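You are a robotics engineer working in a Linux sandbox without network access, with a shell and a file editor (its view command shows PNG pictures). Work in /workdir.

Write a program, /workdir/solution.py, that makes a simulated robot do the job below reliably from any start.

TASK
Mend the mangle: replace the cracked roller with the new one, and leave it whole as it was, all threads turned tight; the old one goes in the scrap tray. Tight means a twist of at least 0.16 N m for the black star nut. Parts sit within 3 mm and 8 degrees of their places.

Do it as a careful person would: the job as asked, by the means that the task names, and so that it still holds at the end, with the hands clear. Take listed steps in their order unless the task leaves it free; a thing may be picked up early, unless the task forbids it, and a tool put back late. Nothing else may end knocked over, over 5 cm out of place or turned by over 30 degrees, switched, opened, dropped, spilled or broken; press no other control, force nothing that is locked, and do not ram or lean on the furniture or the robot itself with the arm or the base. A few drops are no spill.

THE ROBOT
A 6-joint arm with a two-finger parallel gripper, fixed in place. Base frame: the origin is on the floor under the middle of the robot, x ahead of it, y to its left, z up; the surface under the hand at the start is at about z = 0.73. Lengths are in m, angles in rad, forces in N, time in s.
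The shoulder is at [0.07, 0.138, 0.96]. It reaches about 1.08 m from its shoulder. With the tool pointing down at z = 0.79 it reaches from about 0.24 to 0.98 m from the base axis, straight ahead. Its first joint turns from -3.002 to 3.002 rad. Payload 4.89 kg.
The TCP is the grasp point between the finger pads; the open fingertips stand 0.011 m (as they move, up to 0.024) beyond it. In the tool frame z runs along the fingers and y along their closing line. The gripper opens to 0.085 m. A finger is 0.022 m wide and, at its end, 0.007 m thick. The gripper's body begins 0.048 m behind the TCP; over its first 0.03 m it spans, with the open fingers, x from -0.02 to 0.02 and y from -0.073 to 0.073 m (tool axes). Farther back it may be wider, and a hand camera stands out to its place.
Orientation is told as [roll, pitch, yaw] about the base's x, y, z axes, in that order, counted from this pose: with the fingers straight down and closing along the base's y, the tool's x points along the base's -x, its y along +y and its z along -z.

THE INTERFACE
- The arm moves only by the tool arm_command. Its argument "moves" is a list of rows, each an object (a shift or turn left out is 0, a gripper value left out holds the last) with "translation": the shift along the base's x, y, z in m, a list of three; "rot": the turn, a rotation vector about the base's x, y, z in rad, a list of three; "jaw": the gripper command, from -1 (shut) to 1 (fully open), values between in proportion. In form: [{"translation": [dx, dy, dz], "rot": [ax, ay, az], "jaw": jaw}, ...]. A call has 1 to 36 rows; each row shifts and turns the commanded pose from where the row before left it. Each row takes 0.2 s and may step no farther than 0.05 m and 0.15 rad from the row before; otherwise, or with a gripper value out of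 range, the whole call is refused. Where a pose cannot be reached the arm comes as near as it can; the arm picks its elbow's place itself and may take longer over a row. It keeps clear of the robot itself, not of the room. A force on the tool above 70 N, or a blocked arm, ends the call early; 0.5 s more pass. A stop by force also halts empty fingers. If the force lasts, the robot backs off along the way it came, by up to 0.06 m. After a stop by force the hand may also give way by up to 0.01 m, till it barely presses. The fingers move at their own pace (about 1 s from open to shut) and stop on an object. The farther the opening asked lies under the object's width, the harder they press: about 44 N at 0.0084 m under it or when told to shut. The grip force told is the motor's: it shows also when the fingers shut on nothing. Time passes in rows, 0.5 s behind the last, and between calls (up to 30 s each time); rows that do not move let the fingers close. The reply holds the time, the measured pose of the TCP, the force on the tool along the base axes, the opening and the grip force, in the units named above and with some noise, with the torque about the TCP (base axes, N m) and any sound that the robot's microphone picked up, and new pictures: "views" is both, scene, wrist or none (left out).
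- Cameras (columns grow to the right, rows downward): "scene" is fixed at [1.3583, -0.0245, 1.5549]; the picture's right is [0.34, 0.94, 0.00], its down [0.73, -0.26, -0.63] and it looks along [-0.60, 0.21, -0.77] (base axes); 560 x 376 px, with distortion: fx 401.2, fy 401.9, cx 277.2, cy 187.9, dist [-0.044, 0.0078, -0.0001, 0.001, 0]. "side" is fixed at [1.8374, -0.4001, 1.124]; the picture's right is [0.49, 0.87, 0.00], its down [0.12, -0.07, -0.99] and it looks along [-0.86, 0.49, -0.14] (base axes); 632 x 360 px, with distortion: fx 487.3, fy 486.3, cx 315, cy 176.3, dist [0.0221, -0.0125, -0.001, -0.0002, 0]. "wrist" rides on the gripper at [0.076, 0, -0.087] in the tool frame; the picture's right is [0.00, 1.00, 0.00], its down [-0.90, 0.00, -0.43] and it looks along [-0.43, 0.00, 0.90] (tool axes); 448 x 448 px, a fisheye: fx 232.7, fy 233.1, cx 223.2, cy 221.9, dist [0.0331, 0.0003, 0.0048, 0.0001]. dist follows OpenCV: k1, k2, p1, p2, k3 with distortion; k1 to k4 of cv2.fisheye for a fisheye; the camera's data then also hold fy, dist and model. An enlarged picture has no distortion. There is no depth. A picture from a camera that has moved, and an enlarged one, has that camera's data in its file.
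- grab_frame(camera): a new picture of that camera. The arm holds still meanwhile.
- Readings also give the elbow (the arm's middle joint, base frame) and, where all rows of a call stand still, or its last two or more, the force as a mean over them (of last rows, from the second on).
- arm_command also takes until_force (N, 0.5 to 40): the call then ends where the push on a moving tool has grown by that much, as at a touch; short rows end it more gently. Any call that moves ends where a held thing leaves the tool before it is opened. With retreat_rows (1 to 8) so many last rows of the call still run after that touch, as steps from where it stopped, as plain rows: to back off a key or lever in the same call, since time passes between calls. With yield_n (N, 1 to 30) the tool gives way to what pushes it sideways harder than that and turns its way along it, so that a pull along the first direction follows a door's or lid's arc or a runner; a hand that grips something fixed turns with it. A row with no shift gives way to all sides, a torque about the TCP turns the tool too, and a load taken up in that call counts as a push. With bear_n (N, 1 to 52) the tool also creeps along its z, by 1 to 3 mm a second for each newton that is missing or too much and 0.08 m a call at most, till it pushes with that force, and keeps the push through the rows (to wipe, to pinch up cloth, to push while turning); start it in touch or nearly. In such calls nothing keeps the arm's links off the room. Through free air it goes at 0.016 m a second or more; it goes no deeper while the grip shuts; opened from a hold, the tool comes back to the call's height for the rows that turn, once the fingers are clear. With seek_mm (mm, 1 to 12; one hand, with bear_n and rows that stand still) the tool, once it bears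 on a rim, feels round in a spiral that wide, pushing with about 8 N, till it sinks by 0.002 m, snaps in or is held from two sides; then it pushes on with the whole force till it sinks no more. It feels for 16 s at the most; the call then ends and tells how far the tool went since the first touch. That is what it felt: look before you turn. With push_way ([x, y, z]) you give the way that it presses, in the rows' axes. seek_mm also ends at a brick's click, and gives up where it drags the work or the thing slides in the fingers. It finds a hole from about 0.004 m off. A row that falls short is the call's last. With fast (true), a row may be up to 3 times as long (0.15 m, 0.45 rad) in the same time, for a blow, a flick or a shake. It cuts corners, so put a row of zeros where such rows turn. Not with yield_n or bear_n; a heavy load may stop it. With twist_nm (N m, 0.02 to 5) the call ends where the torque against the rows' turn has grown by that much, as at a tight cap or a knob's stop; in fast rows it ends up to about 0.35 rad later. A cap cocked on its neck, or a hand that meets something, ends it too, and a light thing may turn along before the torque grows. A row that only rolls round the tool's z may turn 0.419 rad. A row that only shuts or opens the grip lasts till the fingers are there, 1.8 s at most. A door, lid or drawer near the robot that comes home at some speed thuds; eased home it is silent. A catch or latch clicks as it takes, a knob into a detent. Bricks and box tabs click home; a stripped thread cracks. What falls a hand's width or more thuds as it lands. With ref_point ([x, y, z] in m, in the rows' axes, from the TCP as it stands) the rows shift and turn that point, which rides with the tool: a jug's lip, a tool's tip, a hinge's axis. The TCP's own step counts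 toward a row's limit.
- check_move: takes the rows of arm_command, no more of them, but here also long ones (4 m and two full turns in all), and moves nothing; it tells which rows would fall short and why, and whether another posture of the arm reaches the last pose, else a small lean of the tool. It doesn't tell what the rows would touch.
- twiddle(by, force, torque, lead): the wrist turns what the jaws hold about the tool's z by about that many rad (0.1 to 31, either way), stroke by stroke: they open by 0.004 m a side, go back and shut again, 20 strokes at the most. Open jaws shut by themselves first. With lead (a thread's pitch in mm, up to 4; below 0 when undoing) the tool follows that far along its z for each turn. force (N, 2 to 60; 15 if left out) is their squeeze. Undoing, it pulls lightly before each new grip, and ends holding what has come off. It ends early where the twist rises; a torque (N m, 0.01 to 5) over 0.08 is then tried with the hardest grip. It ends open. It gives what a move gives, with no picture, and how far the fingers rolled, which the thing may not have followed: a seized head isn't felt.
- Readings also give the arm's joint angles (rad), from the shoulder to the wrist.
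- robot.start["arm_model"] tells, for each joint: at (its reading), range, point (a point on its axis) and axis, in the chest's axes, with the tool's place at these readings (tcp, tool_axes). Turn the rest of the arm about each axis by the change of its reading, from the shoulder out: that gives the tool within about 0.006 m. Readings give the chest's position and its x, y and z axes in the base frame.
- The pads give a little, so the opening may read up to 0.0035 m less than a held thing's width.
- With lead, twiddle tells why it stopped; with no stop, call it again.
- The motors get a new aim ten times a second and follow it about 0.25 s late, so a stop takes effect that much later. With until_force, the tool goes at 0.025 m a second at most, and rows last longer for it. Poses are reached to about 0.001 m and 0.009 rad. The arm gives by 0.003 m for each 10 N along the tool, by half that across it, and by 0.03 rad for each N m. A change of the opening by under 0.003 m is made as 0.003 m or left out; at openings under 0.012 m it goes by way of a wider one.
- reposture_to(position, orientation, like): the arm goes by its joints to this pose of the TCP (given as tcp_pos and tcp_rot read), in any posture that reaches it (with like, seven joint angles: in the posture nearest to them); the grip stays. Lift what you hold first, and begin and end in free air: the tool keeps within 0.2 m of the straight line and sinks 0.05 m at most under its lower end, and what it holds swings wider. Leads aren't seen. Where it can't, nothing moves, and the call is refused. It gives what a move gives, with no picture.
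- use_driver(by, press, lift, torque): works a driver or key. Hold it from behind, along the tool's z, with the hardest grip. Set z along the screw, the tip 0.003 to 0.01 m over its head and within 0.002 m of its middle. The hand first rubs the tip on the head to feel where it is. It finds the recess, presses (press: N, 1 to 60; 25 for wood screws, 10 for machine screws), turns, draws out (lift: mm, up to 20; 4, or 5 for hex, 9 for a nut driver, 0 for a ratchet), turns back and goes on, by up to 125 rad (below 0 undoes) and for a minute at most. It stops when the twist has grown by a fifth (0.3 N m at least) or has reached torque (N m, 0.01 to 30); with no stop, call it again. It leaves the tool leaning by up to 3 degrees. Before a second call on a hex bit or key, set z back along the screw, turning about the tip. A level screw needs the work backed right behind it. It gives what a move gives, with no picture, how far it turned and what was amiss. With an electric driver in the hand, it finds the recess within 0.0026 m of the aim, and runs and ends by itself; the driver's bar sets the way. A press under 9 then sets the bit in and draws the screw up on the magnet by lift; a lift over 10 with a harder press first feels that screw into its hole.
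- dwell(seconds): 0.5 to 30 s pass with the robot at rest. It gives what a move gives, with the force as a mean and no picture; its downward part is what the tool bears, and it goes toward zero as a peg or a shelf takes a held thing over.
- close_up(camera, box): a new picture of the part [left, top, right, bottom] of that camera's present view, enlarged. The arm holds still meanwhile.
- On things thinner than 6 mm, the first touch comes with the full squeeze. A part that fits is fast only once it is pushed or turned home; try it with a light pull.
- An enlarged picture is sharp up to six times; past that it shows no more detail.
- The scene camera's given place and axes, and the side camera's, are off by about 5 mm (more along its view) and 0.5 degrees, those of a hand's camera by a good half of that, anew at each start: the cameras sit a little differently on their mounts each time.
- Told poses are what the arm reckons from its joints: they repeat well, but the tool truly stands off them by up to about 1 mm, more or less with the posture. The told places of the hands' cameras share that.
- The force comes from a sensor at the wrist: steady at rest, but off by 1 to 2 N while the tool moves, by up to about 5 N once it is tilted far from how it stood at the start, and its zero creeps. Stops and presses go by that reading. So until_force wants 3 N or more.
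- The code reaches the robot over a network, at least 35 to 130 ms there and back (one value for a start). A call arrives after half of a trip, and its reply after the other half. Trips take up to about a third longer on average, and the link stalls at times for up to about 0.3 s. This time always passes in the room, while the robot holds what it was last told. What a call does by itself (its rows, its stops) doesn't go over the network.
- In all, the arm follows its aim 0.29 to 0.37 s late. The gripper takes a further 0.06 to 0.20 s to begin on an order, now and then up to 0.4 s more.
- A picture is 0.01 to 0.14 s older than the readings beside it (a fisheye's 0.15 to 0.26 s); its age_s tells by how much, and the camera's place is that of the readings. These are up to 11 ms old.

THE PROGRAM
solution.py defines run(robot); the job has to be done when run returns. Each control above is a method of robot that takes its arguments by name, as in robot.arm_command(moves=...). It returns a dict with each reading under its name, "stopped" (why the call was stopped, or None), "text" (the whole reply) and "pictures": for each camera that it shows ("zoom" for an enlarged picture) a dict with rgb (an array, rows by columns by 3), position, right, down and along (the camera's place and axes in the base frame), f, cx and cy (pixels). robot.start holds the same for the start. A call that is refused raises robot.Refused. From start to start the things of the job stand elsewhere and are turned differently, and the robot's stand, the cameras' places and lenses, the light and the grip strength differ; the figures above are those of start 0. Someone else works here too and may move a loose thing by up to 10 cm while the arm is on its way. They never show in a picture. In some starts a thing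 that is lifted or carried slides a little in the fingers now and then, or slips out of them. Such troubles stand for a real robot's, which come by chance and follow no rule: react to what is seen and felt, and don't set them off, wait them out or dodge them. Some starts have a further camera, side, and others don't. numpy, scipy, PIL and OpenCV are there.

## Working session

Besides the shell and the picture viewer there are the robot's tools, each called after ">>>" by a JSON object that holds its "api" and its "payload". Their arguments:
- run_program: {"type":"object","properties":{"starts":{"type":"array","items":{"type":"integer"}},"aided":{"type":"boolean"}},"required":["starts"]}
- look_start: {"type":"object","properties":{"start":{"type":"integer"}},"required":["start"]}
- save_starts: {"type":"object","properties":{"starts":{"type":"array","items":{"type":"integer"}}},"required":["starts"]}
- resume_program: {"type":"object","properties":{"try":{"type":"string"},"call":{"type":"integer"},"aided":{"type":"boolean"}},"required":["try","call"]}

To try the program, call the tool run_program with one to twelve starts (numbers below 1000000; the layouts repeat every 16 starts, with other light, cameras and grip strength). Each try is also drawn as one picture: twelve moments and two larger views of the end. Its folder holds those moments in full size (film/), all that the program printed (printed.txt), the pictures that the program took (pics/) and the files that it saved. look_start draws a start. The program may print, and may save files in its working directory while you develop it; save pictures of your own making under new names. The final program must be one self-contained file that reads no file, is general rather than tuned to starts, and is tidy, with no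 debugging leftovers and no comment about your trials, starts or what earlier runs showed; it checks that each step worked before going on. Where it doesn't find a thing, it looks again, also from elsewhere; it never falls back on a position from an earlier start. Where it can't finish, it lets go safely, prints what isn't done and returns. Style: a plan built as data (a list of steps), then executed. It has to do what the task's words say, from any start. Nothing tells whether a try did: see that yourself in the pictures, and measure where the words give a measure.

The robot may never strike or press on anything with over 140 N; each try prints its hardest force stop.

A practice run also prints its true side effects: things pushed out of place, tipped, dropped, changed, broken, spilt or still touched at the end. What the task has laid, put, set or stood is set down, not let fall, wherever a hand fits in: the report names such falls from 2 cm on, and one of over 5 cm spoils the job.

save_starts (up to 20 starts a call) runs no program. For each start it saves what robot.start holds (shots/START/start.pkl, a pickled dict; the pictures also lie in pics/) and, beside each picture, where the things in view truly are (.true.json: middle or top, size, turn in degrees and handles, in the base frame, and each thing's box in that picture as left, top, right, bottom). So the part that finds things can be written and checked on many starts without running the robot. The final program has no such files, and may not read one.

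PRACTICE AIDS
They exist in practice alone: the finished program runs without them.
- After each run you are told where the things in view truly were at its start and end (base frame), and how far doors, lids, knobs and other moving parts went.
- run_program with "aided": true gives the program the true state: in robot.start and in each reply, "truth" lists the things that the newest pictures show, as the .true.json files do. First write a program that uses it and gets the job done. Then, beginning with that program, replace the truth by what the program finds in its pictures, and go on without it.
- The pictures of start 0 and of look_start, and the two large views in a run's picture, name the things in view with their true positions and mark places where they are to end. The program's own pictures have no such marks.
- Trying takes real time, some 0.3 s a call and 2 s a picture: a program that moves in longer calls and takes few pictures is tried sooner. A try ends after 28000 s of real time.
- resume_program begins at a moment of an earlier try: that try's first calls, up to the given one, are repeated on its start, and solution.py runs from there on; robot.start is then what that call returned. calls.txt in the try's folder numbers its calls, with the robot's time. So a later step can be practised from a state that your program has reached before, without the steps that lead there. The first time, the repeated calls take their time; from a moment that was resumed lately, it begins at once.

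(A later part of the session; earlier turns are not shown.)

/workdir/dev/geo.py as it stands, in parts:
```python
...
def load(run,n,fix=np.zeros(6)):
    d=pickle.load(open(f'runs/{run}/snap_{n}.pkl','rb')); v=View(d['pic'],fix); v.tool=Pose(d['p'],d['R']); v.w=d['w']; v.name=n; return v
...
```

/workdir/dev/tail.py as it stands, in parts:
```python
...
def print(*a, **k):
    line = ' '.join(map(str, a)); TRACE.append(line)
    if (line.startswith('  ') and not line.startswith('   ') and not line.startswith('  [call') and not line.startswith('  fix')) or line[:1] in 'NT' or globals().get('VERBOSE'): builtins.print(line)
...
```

>>> {"api": "run_program", "payload": {"starts": [81,82,84,85,86,87,88,90,93,94,95,96], "aided": true}}

```text
start 81: the program ran to its end; ended at 239 s after 102 calls; force stops 0; side effects: none; picture: runs/022_start81/film.png
truly, at the start (base frame, m): mangle middle [0.441, -0.433, 0.795], turned -173.0 degrees; new roller middle [0.658, -0.511, 0.757], turned -136.0 degrees; pressure block middle [0.557, -0.418, 0.813], turned -173.0 degrees; pressure block middle [0.369, -0.442, 0.812], turned -173.0 degrees; wooden spring bar middle [0.463, -0.431, 0.832], turned -173.0 degrees; black star nut middle [0.582, -0.415, 0.846], turned -173.0 degrees; black star nut middle [0.344, -0.445, 0.846], turned -173.0 degrees; cracked roller middle [0.463, -0.43, 0.79], turned -173.0 degrees; scrap tray top [0.8, -0.183, 0.734], turned -142.0 degrees
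truly, at the end (base frame, m): mangle middle [0.441, -0.433, 0.795], turned -173.0 degrees; new roller middle [0.658, -0.511, 0.757], turned -136.0 degrees; pressure block middle [0.557, -0.418, 0.813], turned -173.0 degrees; pressure block middle [0.369, -0.442, 0.812], turned -173.0 degrees; wooden spring bar middle [0.463, -0.431, 0.832], turned -173.0 degrees; black star nut middle [0.582, -0.415, 0.846], turned -173.0 degrees; black star nut middle [0.403, -0.56, 0.738], turned 8.0 degrees; cracked roller middle [0.463, -0.43, 0.79], turned -173.0 degrees; scrap tray top [0.8, -0.183, 0.734], turned -142.0 degrees; roller cradle middle [0.658, -0.511, 0.739], turned -136.0 degrees
truly, parts that move: mailer right front ear turns from 90 (shut) to 0 (open) degrees: -0 at the start, -0 to -0 on the way, -0 at the end; mailer front wall turns from 90 (shut) to 0 (open) degrees: -0 at the start, -0 to -0 on the way, -0 at the end; mailer left front ear turns from 90 (shut) to 0 (open) degrees: -0 at the start, -0 to -0 on the way, -0 at the end
  forced drop #71 ('first nut', -0.1, 0.07) from 24 [([120.0, 2.0, 116.0], 0), ([-106.0, 75.0, 8.0], 0)]
  the arm was stopped (forced)
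  the first nut has slipped out
The mangle is mended.
  END mangle moved [0. 0.] yaw 0; new [-183, 104, 27] t0; blo [-94, -1, 83] t3; blo [96, 0, 82] t3; bar [1, 1, 102] t3; nut [-119, -1, 116] t0; nut [76, 121, 8] t0; cra [1, 0, 60] t3
  [end call 102, t 239, real 429]

start 82: the program ran to its end; ended at 286 s after 113 calls; force stops 0; side effects: none; picture: runs/022_start82/film.png
truly, at the start (base frame, m): mangle middle [0.758, 0.091, 0.795], turned -54.0 degrees; new roller middle [0.812, 0.298, 0.757], turned -65.0 degrees; pressure block middle [0.69, 0.187, 0.813], turned -54.0 degrees; pressure block middle [0.8, 0.032, 0.812], turned -54.0 degrees; wooden spring bar middle [0.746, 0.11, 0.832], turned -54.0 degrees; black star nut middle [0.676, 0.207, 0.846], turned -54.0 degrees; black star nut middle [0.815, 0.012, 0.846], turned -54.0 degrees; cracked roller middle [0.745, 0.109, 0.79], turned -54.0 degrees; scrap tray top [0.459, 0.462, 0.734], turned -27.0 degrees; airer winch crank middle [0.763, 0.579, 1.155], turned to 0.0 degrees (shut 0.0, open 1440.0); scrap tray middle [0.459, 0.462, 0.745], turned -27.0 degrees; roller cradle middle [0.812, 0.298, 0.739], turned -65.0 degrees
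truly, at the end (base frame, m): mangle middle [0.758, 0.091, 0.795], turned -54.0 degrees; new roller middle [0.812, 0.298, 0.757], turned -65.0 degrees; pressure block middle [0.69, 0.187, 0.813], turned -54.0 degrees; pressure block middle [0.801, 0.032, 0.812], turned -54.0 degrees; wooden spring bar middle [0.746, 0.11, 0.832], turned -54.0 degrees; black star nut middle [0.676, 0.207, 0.846], turned -54.0 degrees; black star nut middle [0.912, -0.078, 0.738], turned 60.0 degrees; cracked roller middle [0.745, 0.109, 0.79], turned -54.0 degrees; scrap tray top [0.459, 0.462, 0.734], turned -27.0 degrees; roller cradle middle [0.812, 0.298, 0.739], turned -65.0 degrees
truly, parts that move: airer winch crank turns from 0 (shut) to 1440 (open) degrees: 0 at the start, 0 to 0 on the way, 0 at the end
  forced drop #71 ('first nut', -0.12, 0.038) from 88 [([120.0, 0.0, 116.0], 0), ([-120.0, 38.0, 20.0], 0)]
  the arm was stopped (forced)
  the first nut has slipped out
  wipe #83 [-51.2 -36.7   0. ] moved [-51.4 -35.6 -16.9] F [-1.7 -0.4  0.7] lean [ 23.3 -32.7   0. ]
The mangle is mended.
  END mangle moved [0. 0.] yaw 0; new [-113, 165, 27] t0; blo [-95, 1, 83] t3; blo [96, 0, 82] t3; bar [1, 1, 102] t3; nut [-119, 2, 116] t0; nut [250, 25, 8] t0; cra [1, 0, 60] t3
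  [end call 113, t 286, real 540]

start 84: the program ran to its end; ended at 325 s after 124 calls; force stops 0; side effects: none; picture: runs/022_start84/film.png
truly, at the start (base frame, m): mangle middle [0.709, 0.163, 0.795], turned -64.0 degrees; new roller middle [0.852, 0.302, 0.757], turned -38.0 degrees; pressure block middle [0.657, 0.268, 0.813], turned -64.0 degrees; pressure block middle [0.741, 0.098, 0.812], turned -64.0 degrees; wooden spring bar middle [0.7, 0.183, 0.832], turned -64.0 degrees; black star nut middle [0.646, 0.29, 0.846], turned -64.0 degrees; black star nut middle [0.752, 0.075, 0.846], turned -64.0 degrees; cracked roller middle [0.699, 0.183, 0.79], turned -64.0 degrees; scrap tray top [0.516, 0.458, 0.734], turned -63.0 degrees
truly, at the end (base frame, m): mangle middle [0.709, 0.163, 0.795], turned -64.0 degrees; new roller middle [0.852, 0.302, 0.757], turned -38.0 degrees; pressure block middle [0.657, 0.268, 0.813], turned -64.0 degrees; pressure block middle [0.741, 0.098, 0.812], turned -64.0 degrees; wooden spring bar middle [0.7, 0.183, 0.832], turned -64.0 degrees; black star nut middle [0.646, 0.29, 0.846], turned -64.0 degrees; black star nut middle [0.849, 0.172, 0.738], turned -61.0 degrees; cracked roller middle [0.698, 0.182, 0.79], turned -64.0 degrees; scrap tray top [0.516, 0.458, 0.734], turned -63.0 degrees; roller cradle middle [0.852, 0.302, 0.739], turned -38.0 degrees; scrap tray middle [0.516, 0.458, 0.745], turned -63.0 degrees
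truly, parts that move: airer winch crank turns from 0 (shut) to 1440 (open) degrees: 0 at the start, 0 to 0 on the way, 0 at the end
  forced drop #71 ('first nut', -0.06, -0.037) from 116 [([119.0, 1.0, 116.0], 0), ([-60.0, -37.0, 20.0], 0)]
  the arm was stopped (forced)
  the first nut has slipped out
  wipe #82 [35.2 52.2 -0. ] moved [ 35.4  53.9 -25.7] F [ 0.9 -0.5 -0.9] lean [-33.1  22.4   0. ]
  wipe #94 [56.6 27.6 -0. ] moved [ 56.7  27.1 -11.7] F [-2.2 -1.   4.6] lean [-6.4 12.8  0. ]
The mangle is mended.
  END mangle moved [0. 0.] yaw 0; new [-39, 189, 27] t0; blo [-94, -1, 83] t3; blo [95, 0, 82] t3; bar [1, 1, 102] t3; nut [-119, -1, 116] t0; nut [76, 130, 8] t0; cra [1, -2, 60] t3
  [end call 124, t 325, real 577]

start 85: the program ran to its end; ended at 554 s after 246 calls; force stops 0; side effects: none; picture: runs/022_start85/film.png
truly, at the start (base frame, m): mangle middle [0.787, 0.152, 0.795], turned 0.0 degrees; new roller middle [0.882, 0.385, 0.757], turned -31.0 degrees; pressure block middle [0.669, 0.151, 0.813], turned 0.0 degrees; pressure block middle [0.859, 0.152, 0.812], turned 0.0 degrees; wooden spring bar middle [0.764, 0.152, 0.832], turned 0.0 degrees; black star nut middle [0.644, 0.151, 0.846], turned 0.0 degrees; black star nut middle [0.884, 0.152, 0.846], turned 0.0 degrees; cracked roller middle [0.764, 0.151, 0.79], turned 0.0 degrees; scrap tray top [0.511, 0.52, 0.734], turned -57.0 degrees; scrap tray middle [0.511, 0.52, 0.745], turned -57.0 degrees
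truly, at the end (base frame, m): mangle middle [0.787, 0.152, 0.795], turned 0.0 degrees; new roller middle [0.882, 0.385, 0.757], turned -31.0 degrees; pressure block middle [0.805, 0.032, 0.743], turned 0.0 degrees; pressure block middle [0.735, 0.351, 0.743], turned -180.0 degrees; wooden spring bar middle [0.765, 0.272, 0.736], turned 1.0 degrees; black star nut middle [0.564, 0.272, 0.738], turned -118.0 degrees; black star nut middle [0.885, 0.033, 0.738], turned 179.0 degrees; cracked roller middle [0.764, 0.151, 0.79], turned 0.0 degrees; scrap tray top [0.511, 0.52, 0.734], turned -57.0 degrees; roller cradle middle [0.882, 0.385, 0.739], turned -31.0 degrees
truly, parts that move: airer winch crank turns from 0 (shut) to 1440 (open) degrees: 0 at the start, 0 to 0 on the way, 0 at the end
  forced drop #178 ('second block', 0.11, 0.037) from 84 [([39.0, -120.0, 13.0], 0), ([67.0, 82.0, 16.0], 90)]
  the arm was stopped (forced)
  the second block has slipped out
The mangle is mended.
  END mangle moved [0. 0.] yaw 0; new [118, 233, 27] t0; blo [41, -120, 13] t0; blo [-29, 199, 13] t0; bar [1, 120, 6] t0; nut [-200, 120, 8] t0; nut [121, -119, 8] t0; cra [0, -1, 60] t3
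  [end call 246, t 554, real 958]

start 86: the program ran to its end; ended at 222 s after 100 calls; force stops 0; side effects: none; picture: runs/022_start86/film.png
truly, at the start (base frame, m): mangle middle [0.498, 0.638, 0.795], turned 32.0 degrees; new roller middle [0.472, 0.83, 0.757], turned 3.0 degrees; pressure block middle [0.399, 0.575, 0.813], turned 32.0 degrees; pressure block middle [0.56, 0.676, 0.812], turned 32.0 degrees; wooden spring bar middle [0.479, 0.627, 0.832], turned 32.0 degrees; black star nut middle [0.378, 0.562, 0.846], turned 32.0 degrees; black star nut middle [0.581, 0.69, 0.846], turned 32.0 degrees; cracked roller middle [0.479, 0.625, 0.79], turned 32.0 degrees; scrap tray top [0.138, 0.714, 0.734], turned -20.0 degrees
truly, at the end (base frame, m): mangle middle [0.498, 0.638, 0.795], turned 32.0 degrees; new roller middle [0.472, 0.83, 0.757], turned 3.0 degrees; pressure block middle [0.399, 0.575, 0.813], turned 32.0 degrees; pressure block middle [0.559, 0.676, 0.812], turned 32.0 degrees; wooden spring bar middle [0.479, 0.627, 0.832], turned 32.0 degrees; black star nut middle [0.34, 0.686, 0.738], turned 33.0 degrees; black star nut middle [0.581, 0.69, 0.846], turned 32.0 degrees; cracked roller middle [0.48, 0.625, 0.79], turned 32.0 degrees; scrap tray top [0.138, 0.714, 0.734], turned -20.0 degrees; roller cradle middle [0.472, 0.83, 0.739], turned 3.0 degrees; scrap tray middle [0.138, 0.714, 0.745], turned -20.0 degrees
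truly, parts that move: airer winch crank turns from 0 (shut) to 1440 (open) degrees: 0 at the start, 0 to 0 on the way, 0 at the end
  forced drop #71 ('first nut', -0.1, -0.072) from 24 [([-104.0, -84.0, 8.0], 0), ([121.0, 0.0, 116.0], 0)]
  the arm was stopped (forced)
  the first nut has slipped out
The mangle is mended.
  END mangle moved [0. 0.] yaw 0; new [103, 177, 27] t0; blo [-94, -1, 83] t3; blo [95, 0, 82] t3; bar [1, 1, 102] t3; nut [-86, 124, 8] t0; nut [121, 0, 116] t0; cra [1, -1, 60] t3
  [end call 100, t 222, real 412]

start 87: the program ran to its end; ended at 773 s after 314 calls; force stops 0; side effects: none; picture: runs/022_start87/film.png
truly, at the start (base frame, m): mangle middle [0.387, -0.575, 0.795], turned -141.0 degrees; new roller middle [0.603, -0.668, 0.757], turned -138.0 degrees; pressure block middle [0.479, -0.501, 0.813], turned -141.0 degrees; pressure block middle [0.33, -0.62, 0.812], turned -141.0 degrees; wooden spring bar middle [0.405, -0.561, 0.832], turned -141.0 degrees; black star nut middle [0.498, -0.486, 0.846], turned -141.0 degrees; black star nut middle [0.311, -0.636, 0.846], turned -141.0 degrees; cracked roller middle [0.404, -0.56, 0.79], turned -141.0 degrees; scrap tray top [0.73, -0.307, 0.734], turned -130.0 degrees
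truly, at the end (base frame, m): mangle middle [0.387, -0.575, 0.795], turned -141.0 degrees; new roller middle [0.603, -0.668, 0.757], turned -138.0 degrees; pressure block middle [0.515, -0.62, 0.743], turned -141.0 degrees; pressure block middle [0.415, -0.71, 0.743], turned -140.0 degrees; wooden spring bar middle [0.321, -0.461, 0.736], turned -140.0 degrees; black star nut middle [0.549, -0.343, 0.738], turned 25.0 degrees; black star nut middle [0.33, -0.752, 0.738], turned 42.0 degrees; cracked roller middle [0.45, -0.394, 0.745], turned -141.0 degrees; scrap tray top [0.73, -0.307, 0.734], turned -130.0 degrees; roller cradle middle [0.603, -0.668, 0.739], turned -138.0 degrees
  forced drop #203 ('cracked roller', 0, 0.072) from 28 [([-1.0, 73.0, 15.0], 11)]
  the arm was stopped (forced)
  the cracked roller has slipped out
  wipe #214 [13.7 35.4  0. ] moved [13.7 33.1 -4.3] F [-1.9 -2.9  5.6] lean [-0.3 -0.   0. ]
  wipe #226 [-22.7  -3.5   0. ] moved [-21.4  -3.4  -4.8] F [3.4 0.5 4.4] lean [-0.2 -0.1  0. ]
  wipe #238 [37.5  5.9 -0. ] moved [36.6  6.8 -4.4] F [-5.   1.3  6.5] lean [-0.2  0.1  0. ]
  wipe #250 [49.1 39.5  0. ] moved [47.2 38.2  1.5] F [-5.  -2.6  6.9] lean [-0.5  0.1  0. ]
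  wipe #262 [22.7 58.8  0. ] moved [21.9 57.4 -6.4] F [-0.1 -4.2  4.7] lean [ 0.  0. -0.]
  wipe #274 [49.1 39.5  0. ] moved [ 47.6  40.  -15. ] F [-2.3 -0.7  1.3] lean [-0.1  0.1  0. ]
  the fingers met something on their way to the cracked roller
  the fingers met something on their way to the cracked roller
Not done: put the cracked roller in the scrap tray; fit the new roller; fit the first block; fit the second block; fit the spring bar; set the first nut on its stud; screw the first nut down; set the second nut on its stud; screw the second nut down; make sure that both nuts are tight; look the mangle over; put the mangle back; withdraw the hand
  END mangle moved [0. 0.] yaw 0; new [-86, 208, 27] t0; blo [-48, 116, 13] t0; blo [86, 123, 13] t0; bar [3, -130, 6] t0; nut [-249, -78, 8] t0; nut [179, 102, 8] t0; cra [-140, -101, 15] t45
  [end call 314, t 772, real 1238]

start 88: the program ran to its end; ended at 444 s after 195 calls; force stops 0; side effects: none; picture: runs/022_start88/film.png
truly, at the start (base frame, m): mangle middle [0.878, -0.037, 0.795], turned -28.0 degrees; new roller middle [0.855, 0.153, 0.757], turned -8.0 degrees; pressure block middle [0.774, 0.019, 0.813], turned -29.0 degrees; pressure block middle [0.941, -0.071, 0.812], turned -28.0 degrees; wooden spring bar middle [0.858, -0.025, 0.832], turned -29.0 degrees; black star nut middle [0.752, 0.031, 0.846], turned -28.0 degrees; black star nut middle [0.963, -0.083, 0.846], turned -28.0 degrees; cracked roller middle [0.858, -0.026, 0.79], turned -28.0 degrees; scrap tray top [0.547, 0.007, 0.734], turned 13.0 degrees; airer winch crank middle [0.68, 0.349, 1.155], turned to 0.0 degrees (shut 0.0, open 1440.0); scrap tray middle [0.547, 0.007, 0.745], turned 13.0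 degrees; iron plug middle [0.55, 0.487, 1.081], turned -180.0 degrees
truly, at the end (base frame, m): mangle middle [0.842, -0.047, 0.795], turned -48.0 degrees; new roller middle [0.855, 0.159, 0.757], turned -10.0 degrees; pressure block middle [0.764, 0.04, 0.812], turned -48.0 degrees; pressure block middle [0.892, -0.1, 0.813], turned -48.0 degrees; wooden spring bar middle [0.557, -0.135, 0.736], turned -3.0 degrees; black star nut middle [0.707, -0.067, 0.738], turned 134.0 degrees; black star nut middle [0.937, 0.045, 0.738], turned -172.0 degrees; cracked roller middle [0.826, -0.031, 0.79], turned -48.0 degrees; scrap tray top [0.547, 0.007, 0.734], turned 13.0 degrees; scrap tray middle [0.547, 0.007, 0.745], turned 13.0 degrees; roller cradle middle [0.855, 0.159, 0.739], turned -10.0 degrees; airer winch crank middle [0.68, 0.349, 1.155], turned to 0.0 degrees (shut 0.0, open 1440.0)
truly, parts that move: airer winch crank turns from 0 (shut) to 1440 (open) degrees: 0 at the start, 0 to 0 on the way, 0 at the end
  forced drop #153 ('spring bar', 0, -0.072) from 40 [([-3.0, -71.0, 6.0], 0)]
  the arm was stopped (forced)
  the spring bar has slipped out
  wipe #164 [-13.1  61.6  -0. ] moved [-13.   60.3   0. ] F [ 1.4 -2.1  6.9] lean [-14.   -3.3   0. ]
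The mangle is mended.
  END mangle moved [-36. -10.] yaw -20; new [-121, 148, 27] t0; blo [-94, 0, 82] t6; blo [96, 2, 83] t10; bar [-102, -271, 6] t0; nut [-52, -114, 8] t0; nut [18, 132, 8] t0; cra [0, -1, 60] t16
  [end call 195, t 444, real 814]

start 90: the program ran to its end; ended at 309 s after 124 calls; force stops 0; side effects: none; picture: runs/022_start90/film.png
truly, at the start (base frame, m): mangle middle [0.364, -0.557, 0.795], turned -156.0 degrees; new roller middle [0.578, -0.63, 0.757], turned -155.0 degrees; pressure block middle [0.472, -0.51, 0.813], turned -156.0 degrees; pressure block middle [0.298, -0.586, 0.812], turned -156.0 degrees; wooden spring bar middle [0.385, -0.549, 0.832], turned -156.0 degrees; black star nut middle [0.495, -0.5, 0.846], turned -156.0 degrees; black star nut middle [0.275, -0.596, 0.846], turned -156.0 degrees; cracked roller middle [0.384, -0.548, 0.79], turned -156.0 degrees; scrap tray top [0.706, -0.292, 0.734], turned -131.0 degrees
truly, at the end (base frame, m): mangle middle [0.364, -0.557, 0.795], turned -157.0 degrees; new roller middle [0.578, -0.63, 0.757], turned -155.0 degrees; pressure block middle [0.472, -0.51, 0.813], turned -156.0 degrees; pressure block middle [0.297, -0.586, 0.812], turned -156.0 degrees; wooden spring bar middle [0.385, -0.549, 0.832], turned -157.0 degrees; black star nut middle [0.495, -0.5, 0.846], turned -156.0 degrees; black star nut middle [0.165, -0.667, 0.738], turned 25.0 degrees; cracked roller middle [0.384, -0.548, 0.79], turned -157.0 degrees; scrap tray top [0.706, -0.292, 0.734], turned -131.0 degrees; roller cradle middle [0.578, -0.63, 0.739], turned -155.0 degrees
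truly, parts that move: mailer right front ear turns from 90 (shut) to 0 (open) degrees: -0 at the start, -0 to -0 on the way, -0 at the end; mailer front wall turns from 90 (shut) to 0 (open) degrees: -0 at the start, -0 to -0 on the way, -0 at the end; mailer left front ear turns from 90 (shut) to 0 (open) degrees: -0 at the start, -0 to -0 on the way, -0 at the end; airer winch crank turns from 0 (shut) to 1440 (open) degrees: 0 at the start, 0 to 0 on the way, 0 at the end
  forced drop #71 ('first nut', 0.152, 0.01) from 80 [([120.0, 2.0, 116.0], 0), ([156.0, 42.0, 15.0], 90)]
  the arm was stopped (forced)
  the first nut has slipped out
  wipe #88 [57.9 24.9  0. ] moved [ 56.8  23.7 -18.2] F [-3.6 -2.3  5.6] lean [-11.4  26.5   0. ]
The mangle is mended.
  END mangle moved [0. 0.] yaw -1; new [-145, 151, 27] t0; blo [-95, -1, 83] t3; blo [96, 1, 82] t3; bar [1, 1, 102] t3; nut [-120, -1, 116] t0; nut [249, 24, 8] t0; cra [1, 0, 60] t3
  [end call 124, t 309, real 549]

start 93: the program ran to its end; ended at 363 s after 125 calls; force stops 0; side effects: none; picture: runs/022_start93/film.png
truly, at the start (base frame, m): mangle middle [0.72, 0.411, 0.795], turned 1.0 degrees; new roller middle [0.66, 0.692, 0.757], turned 10.0 degrees; pressure block middle [0.602, 0.408, 0.813], turned 1.0 degrees; pressure block middle [0.792, 0.412, 0.812], turned 1.0 degrees; wooden spring bar middle [0.697, 0.411, 0.832], turned 1.0 degrees; black star nut middle [0.577, 0.408, 0.846], turned 1.0 degrees; black star nut middle [0.817, 0.413, 0.846], turned 1.0 degrees; cracked roller middle [0.697, 0.41, 0.79], turned 1.0 degrees; scrap tray top [0.31, 0.526, 0.734], turned -21.0 degrees
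truly, at the end (base frame, m): mangle middle [0.72, 0.411, 0.795], turned 1.0 degrees; new roller middle [0.66, 0.692, 0.757], turned 10.0 degrees; pressure block middle [0.602, 0.409, 0.813], turned 1.0 degrees; pressure block middle [0.792, 0.413, 0.812], turned 1.0 degrees; wooden spring bar middle [0.697, 0.411, 0.832], turned 1.0 degrees; black star nut middle [0.504, 0.49, 0.738], turned 59.0 degrees; black star nut middle [0.817, 0.413, 0.846], turned 1.0 degrees; cracked roller middle [0.697, 0.41, 0.79], turned 1.0 degrees; scrap tray top [0.31, 0.526, 0.734], turned -21.0 degrees; roller cradle middle [0.66, 0.692, 0.739], turned 10.0 degrees; scrap tray middle [0.31, 0.526, 0.745], turned -21.0 degrees
truly, parts that move: airer winch crank turns from 0 (shut) to 1440 (open) degrees: 0 at the start, 0 to 0 on the way, 0 at the end
  forced drop #71 ('first nut', -0.152, 0) from 72 [([-153.0, -4.0, 8.0], 0), ([120.0, 0.0, 116.0], 0)]
  the arm was stopped (forced)
  the first nut has slipped out
The mangle is mended.
  END mangle moved [0. 0.] yaw 0; new [-32, 282, 27] t0; blo [-95, 0, 83] t3; blo [95, 1, 82] t3; bar [0, 0, 102] t3; nut [-192, 83, 8] t0; nut [120, 0, 116] t0; cra [0, -1, 60] t3
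  [end call 125, t 362, real 637]

start 94: the program ran to its end; ended at 1152 s after 375 calls; force stops 0; side effects: none; picture: runs/022_start94/film.png
truly, at the start (base frame, m): mangle middle [0.476, -0.637, 0.795], turned -74.0 degrees; new roller middle [0.678, -0.54, 0.757], turned -82.0 degrees; pressure block middle [0.442, -0.524, 0.813], turned -74.0 degrees; pressure block middle [0.496, -0.706, 0.812], turned -74.0 degrees; wooden spring bar middle [0.47, -0.615, 0.832], turned -74.0 degrees; black star nut middle [0.435, -0.5, 0.846], turned -74.0 degrees; black star nut middle [0.503, -0.73, 0.846], turned -74.0 degrees; cracked roller middle [0.469, -0.615, 0.79], turned -74.0 degrees; scrap tray top [0.553, -0.214, 0.734], turned -105.0 degrees
truly, at the end (base frame, m): mangle middle [0.498, -0.632, 0.795], turned -64.0 degrees; new roller middle [0.678, -0.54, 0.757], turned -82.0 degrees; pressure block middle [0.446, -0.526, 0.813], turned -64.0 degrees; pressure block middle [0.384, -0.698, 0.742], turned -164.0 degrees; wooden spring bar middle [0.538, -0.178, 0.766], turned 15.0 degrees; black star nut middle [0.4, -0.376, 0.738], turned -73.0 degrees; black star nut middle [0.58, -0.564, 0.738], turned 167.0 degrees; cracked roller middle [0.487, -0.611, 0.79], turned -64.0 degrees; scrap tray top [0.553, -0.214, 0.734], turned -105.0 degrees; roller cradle middle [0.678, -0.54, 0.739], turned -82.0 degrees; scrap tray middle [0.553, -0.214, 0.745], turned -105.0 degrees
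truly, parts that move: airer winch crank turns from 0 (shut) to 1440 (open) degrees: 0 at the start, 0 to 0 on the way, 0 at the end
  the arm was stopped (stopped in row 10: the held thing left the tool; the commanded pose is now the measured one)
  the second nut has slipped out
  forced drop #237 ('first block', -0.05, 0.038) from 48 [([96.0, -0.0, 83.0], 5), ([-58.0, 89.0, 12.0], 90)]
  the arm was stopped (forced)
  the first block has slipped out
  the first block is not seen from near by
  the fingers have not got the first block
Not done: lay the first block aside; lay the second block aside; put the cracked roller in the scrap tray; fit the new roller; fit the first block; fit the second block; fit the spring bar; set the first nut on its stud; screw the first nut down; set the second nut on its stud; screw the second nut down; make sure that both nuts are tight; look the mangle over; put the mangle back; withdraw the hand
  END mangle moved [22.  5.] yaw 10; new [19, 202, 27] t0; blo [-95, 0, 83] t3; blo [32, -131, 12] t90; bar [-368, 235, 36] t0; nut [-250, 24, 8] t0; nut [-2, 104, 8] t0; cra [-1, -1, 60] t4
  [end call 375, t 1152, real 1868]

start 95: the program ran to its end; ended at 697 s after 282 calls; force stops 0; side effects: none; picture: runs/022_start95/film.png
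truly, at the start (base frame, m): mangle middle [0.452, -0.589, 0.795], turned -86.0 degrees; new roller middle [0.666, -0.452, 0.757], turned -98.0 degrees; pressure block middle [0.444, -0.472, 0.813], turned -86.0 degrees; pressure block middle [0.457, -0.661, 0.812], turned -86.0 degrees; wooden spring bar middle [0.451, -0.566, 0.832], turned -86.0 degrees; black star nut middle [0.442, -0.447, 0.846], turned -86.0 degrees; black star nut middle [0.458, -0.686, 0.846], turned -86.0 degrees; cracked roller middle [0.45, -0.566, 0.79], turned -86.0 degrees; scrap tray top [0.552, -0.102, 0.734], turned -74.0 degrees; airer winch crank middle [0.849, -0.23, 1.155], turned to 0.0 degrees (shut 0.0, open 1440.0); scrap tray middle [0.552, -0.102, 0.745], turned -74.0 degrees; roller cradle middle [0.666, -0.452, 0.739], turned -98.0 degrees
truly, at the end (base frame, m): mangle middle [0.452, -0.589, 0.795], turned -86.0 degrees; new roller middle [0.666, -0.452, 0.757], turned -98.0 degrees; pressure block middle [0.444, -0.472, 0.813], turned -86.0 degrees; pressure block middle [0.65, -0.635, 0.743], turned 94.0 degrees; wooden spring bar middle [0.331, -0.596, 0.736], turned -86.0 degrees; black star nut middle [0.561, -0.437, 0.738], turned 153.0 degrees; black star nut middle [0.581, -0.686, 0.738], turned 154.0 degrees; cracked roller middle [0.45, -0.566, 0.79], turned -86.0 degrees; scrap tray top [0.552, -0.102, 0.734], turned -74.0 degrees; roller cradle middle [0.666, -0.452, 0.739], turned -98.0 degrees
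truly, parts that move: airer winch crank turns from 0 (shut) to 1440 (open) degrees: 0 at the start, 0 to 0 on the way, 0 at the end; mailer right front ear turns from 90 (shut) to 0 (open) degrees: -0 at the start, -0 to -0 on the way, -0 at the end; mailer front wall turns from 90 (shut) to 0 (open) degrees: -0 at the start, -0 to -0 on the way, -0 at the end; mailer left front ear turns from 90 (shut) to 0 (open) degrees: -0 at the start, -0 to -0 on the way, -0 at the end
  forced drop #160 ('first block', -0.12, -0.036) from 60 []
  the arm was stopped (forced)
  the first block has slipped out
  the fingers have not got the first block
The mangle is mended.
  END mangle moved [0. 0.] yaw 0; new [-99, 223, 27] t0; blo [-94, 0, 83] t4; blo [83, 194, 13] t0; bar [22, -121, 6] t0; nut [-121, 119, 8] t0; nut [129, 122, 8] t0; cra [0, 0, 60] t3
  [end call 282, t 697, real 1169]

start 96: the program ran to its end; ended at 726 s after 318 calls; force stops 0; side effects: none; picture: runs/022_start96/film.png
truly, at the start (base frame, m): mangle middle [0.951, 0.149, 0.795], turned 20.0 degrees; new roller middle [0.885, 0.344, 0.757], turned 6.0 degrees; pressure block middle [0.84, 0.11, 0.813], turned 20.0 degrees; pressure block middle [1.019, 0.173, 0.812], turned 20.0 degrees; wooden spring bar middle [0.93, 0.142, 0.832], turned 20.0 degrees; black star nut middle [0.817, 0.101, 0.846], turned 20.0 degrees; black star nut middle [1.043, 0.181, 0.846], turned 20.0 degrees; cracked roller middle [0.93, 0.141, 0.79], turned 20.0 degrees; scrap tray top [0.557, 0.166, 0.734], turned 3.0 degrees; airer winch crank middle [0.68, 0.499, 1.155], turned to 0.0 degrees (shut 0.0, open 1440.0); iron cord middle [0.576, 0.725, 0.921]; scrap tray middle [0.557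, 0.166, 0.745], turned 3.0 degrees
truly, at the end (base frame, m): mangle middle [0.819, 0.077, 0.795], turned 19.0 degrees; new roller middle [0.885, 0.344, 0.757], turned 6.0 degrees; pressure block middle [0.707, 0.041, 0.814], turned 19.0 degrees; pressure block middle [0.887, 0.103, 0.813], turned 19.0 degrees; wooden spring bar middle [0.75, -0.059, 0.736], turned 5.0 degrees; black star nut middle [0.559, -0.009, 0.738], turned 140.0 degrees; black star nut middle [0.919, -0.018, 0.738], turned -160.0 degrees; cracked roller middle [0.799, 0.07, 0.79], turned 19.0 degrees; scrap tray top [0.554, 0.17, 0.734], turned 4.0 degrees; scrap tray middle [0.554, 0.17, 0.745], turned 4.0 degrees; roller cradle middle [0.885, 0.343, 0.739], turned 6.0 degrees
truly, parts that move: airer winch crank turns from 0 (shut) to 1440 (open) degrees: 0 at the start, 0 to 0 on the way, 0 at the end; mailer front wall turns from 90 (shut) to 0 (open) degrees: -0 at the start, -0 to -0 on the way, -0 at the end; mailer left outer wall turns from 90 (shut) to 0 (open) degrees: -0 at the start, -0 to -0 on the way, -0 at the end; mailer left front ear turns from 90 (shut) to 0 (open) degrees: -0 at the start, -0 to -0 on the way, -0 at the end; mailer left inner wall turns from 90 (shut) to 0 (open) degrees: 0 at the start, 0 to 0 on the way, 0 at the end
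  forced drop #153 ('spring bar', 0, 0.045) from 80 [([3.0, 89.0, 14.0], 90)]
  the arm was stopped (forced)
  the spring bar has slipped out
The mangle is mended.
  END mangle moved [-132.  -72.] yaw -1; new [172, 231, 27] t0; blo [-95, 2, 84] t23; blo [96, 2, 83] t5; bar [-87, -106, 6] t0; nut [-251, 3, 8] t0; nut [87, -122, 8] t0; cra [2, 0, 60] t51
  [end call 318, t 726, real 1212]
```

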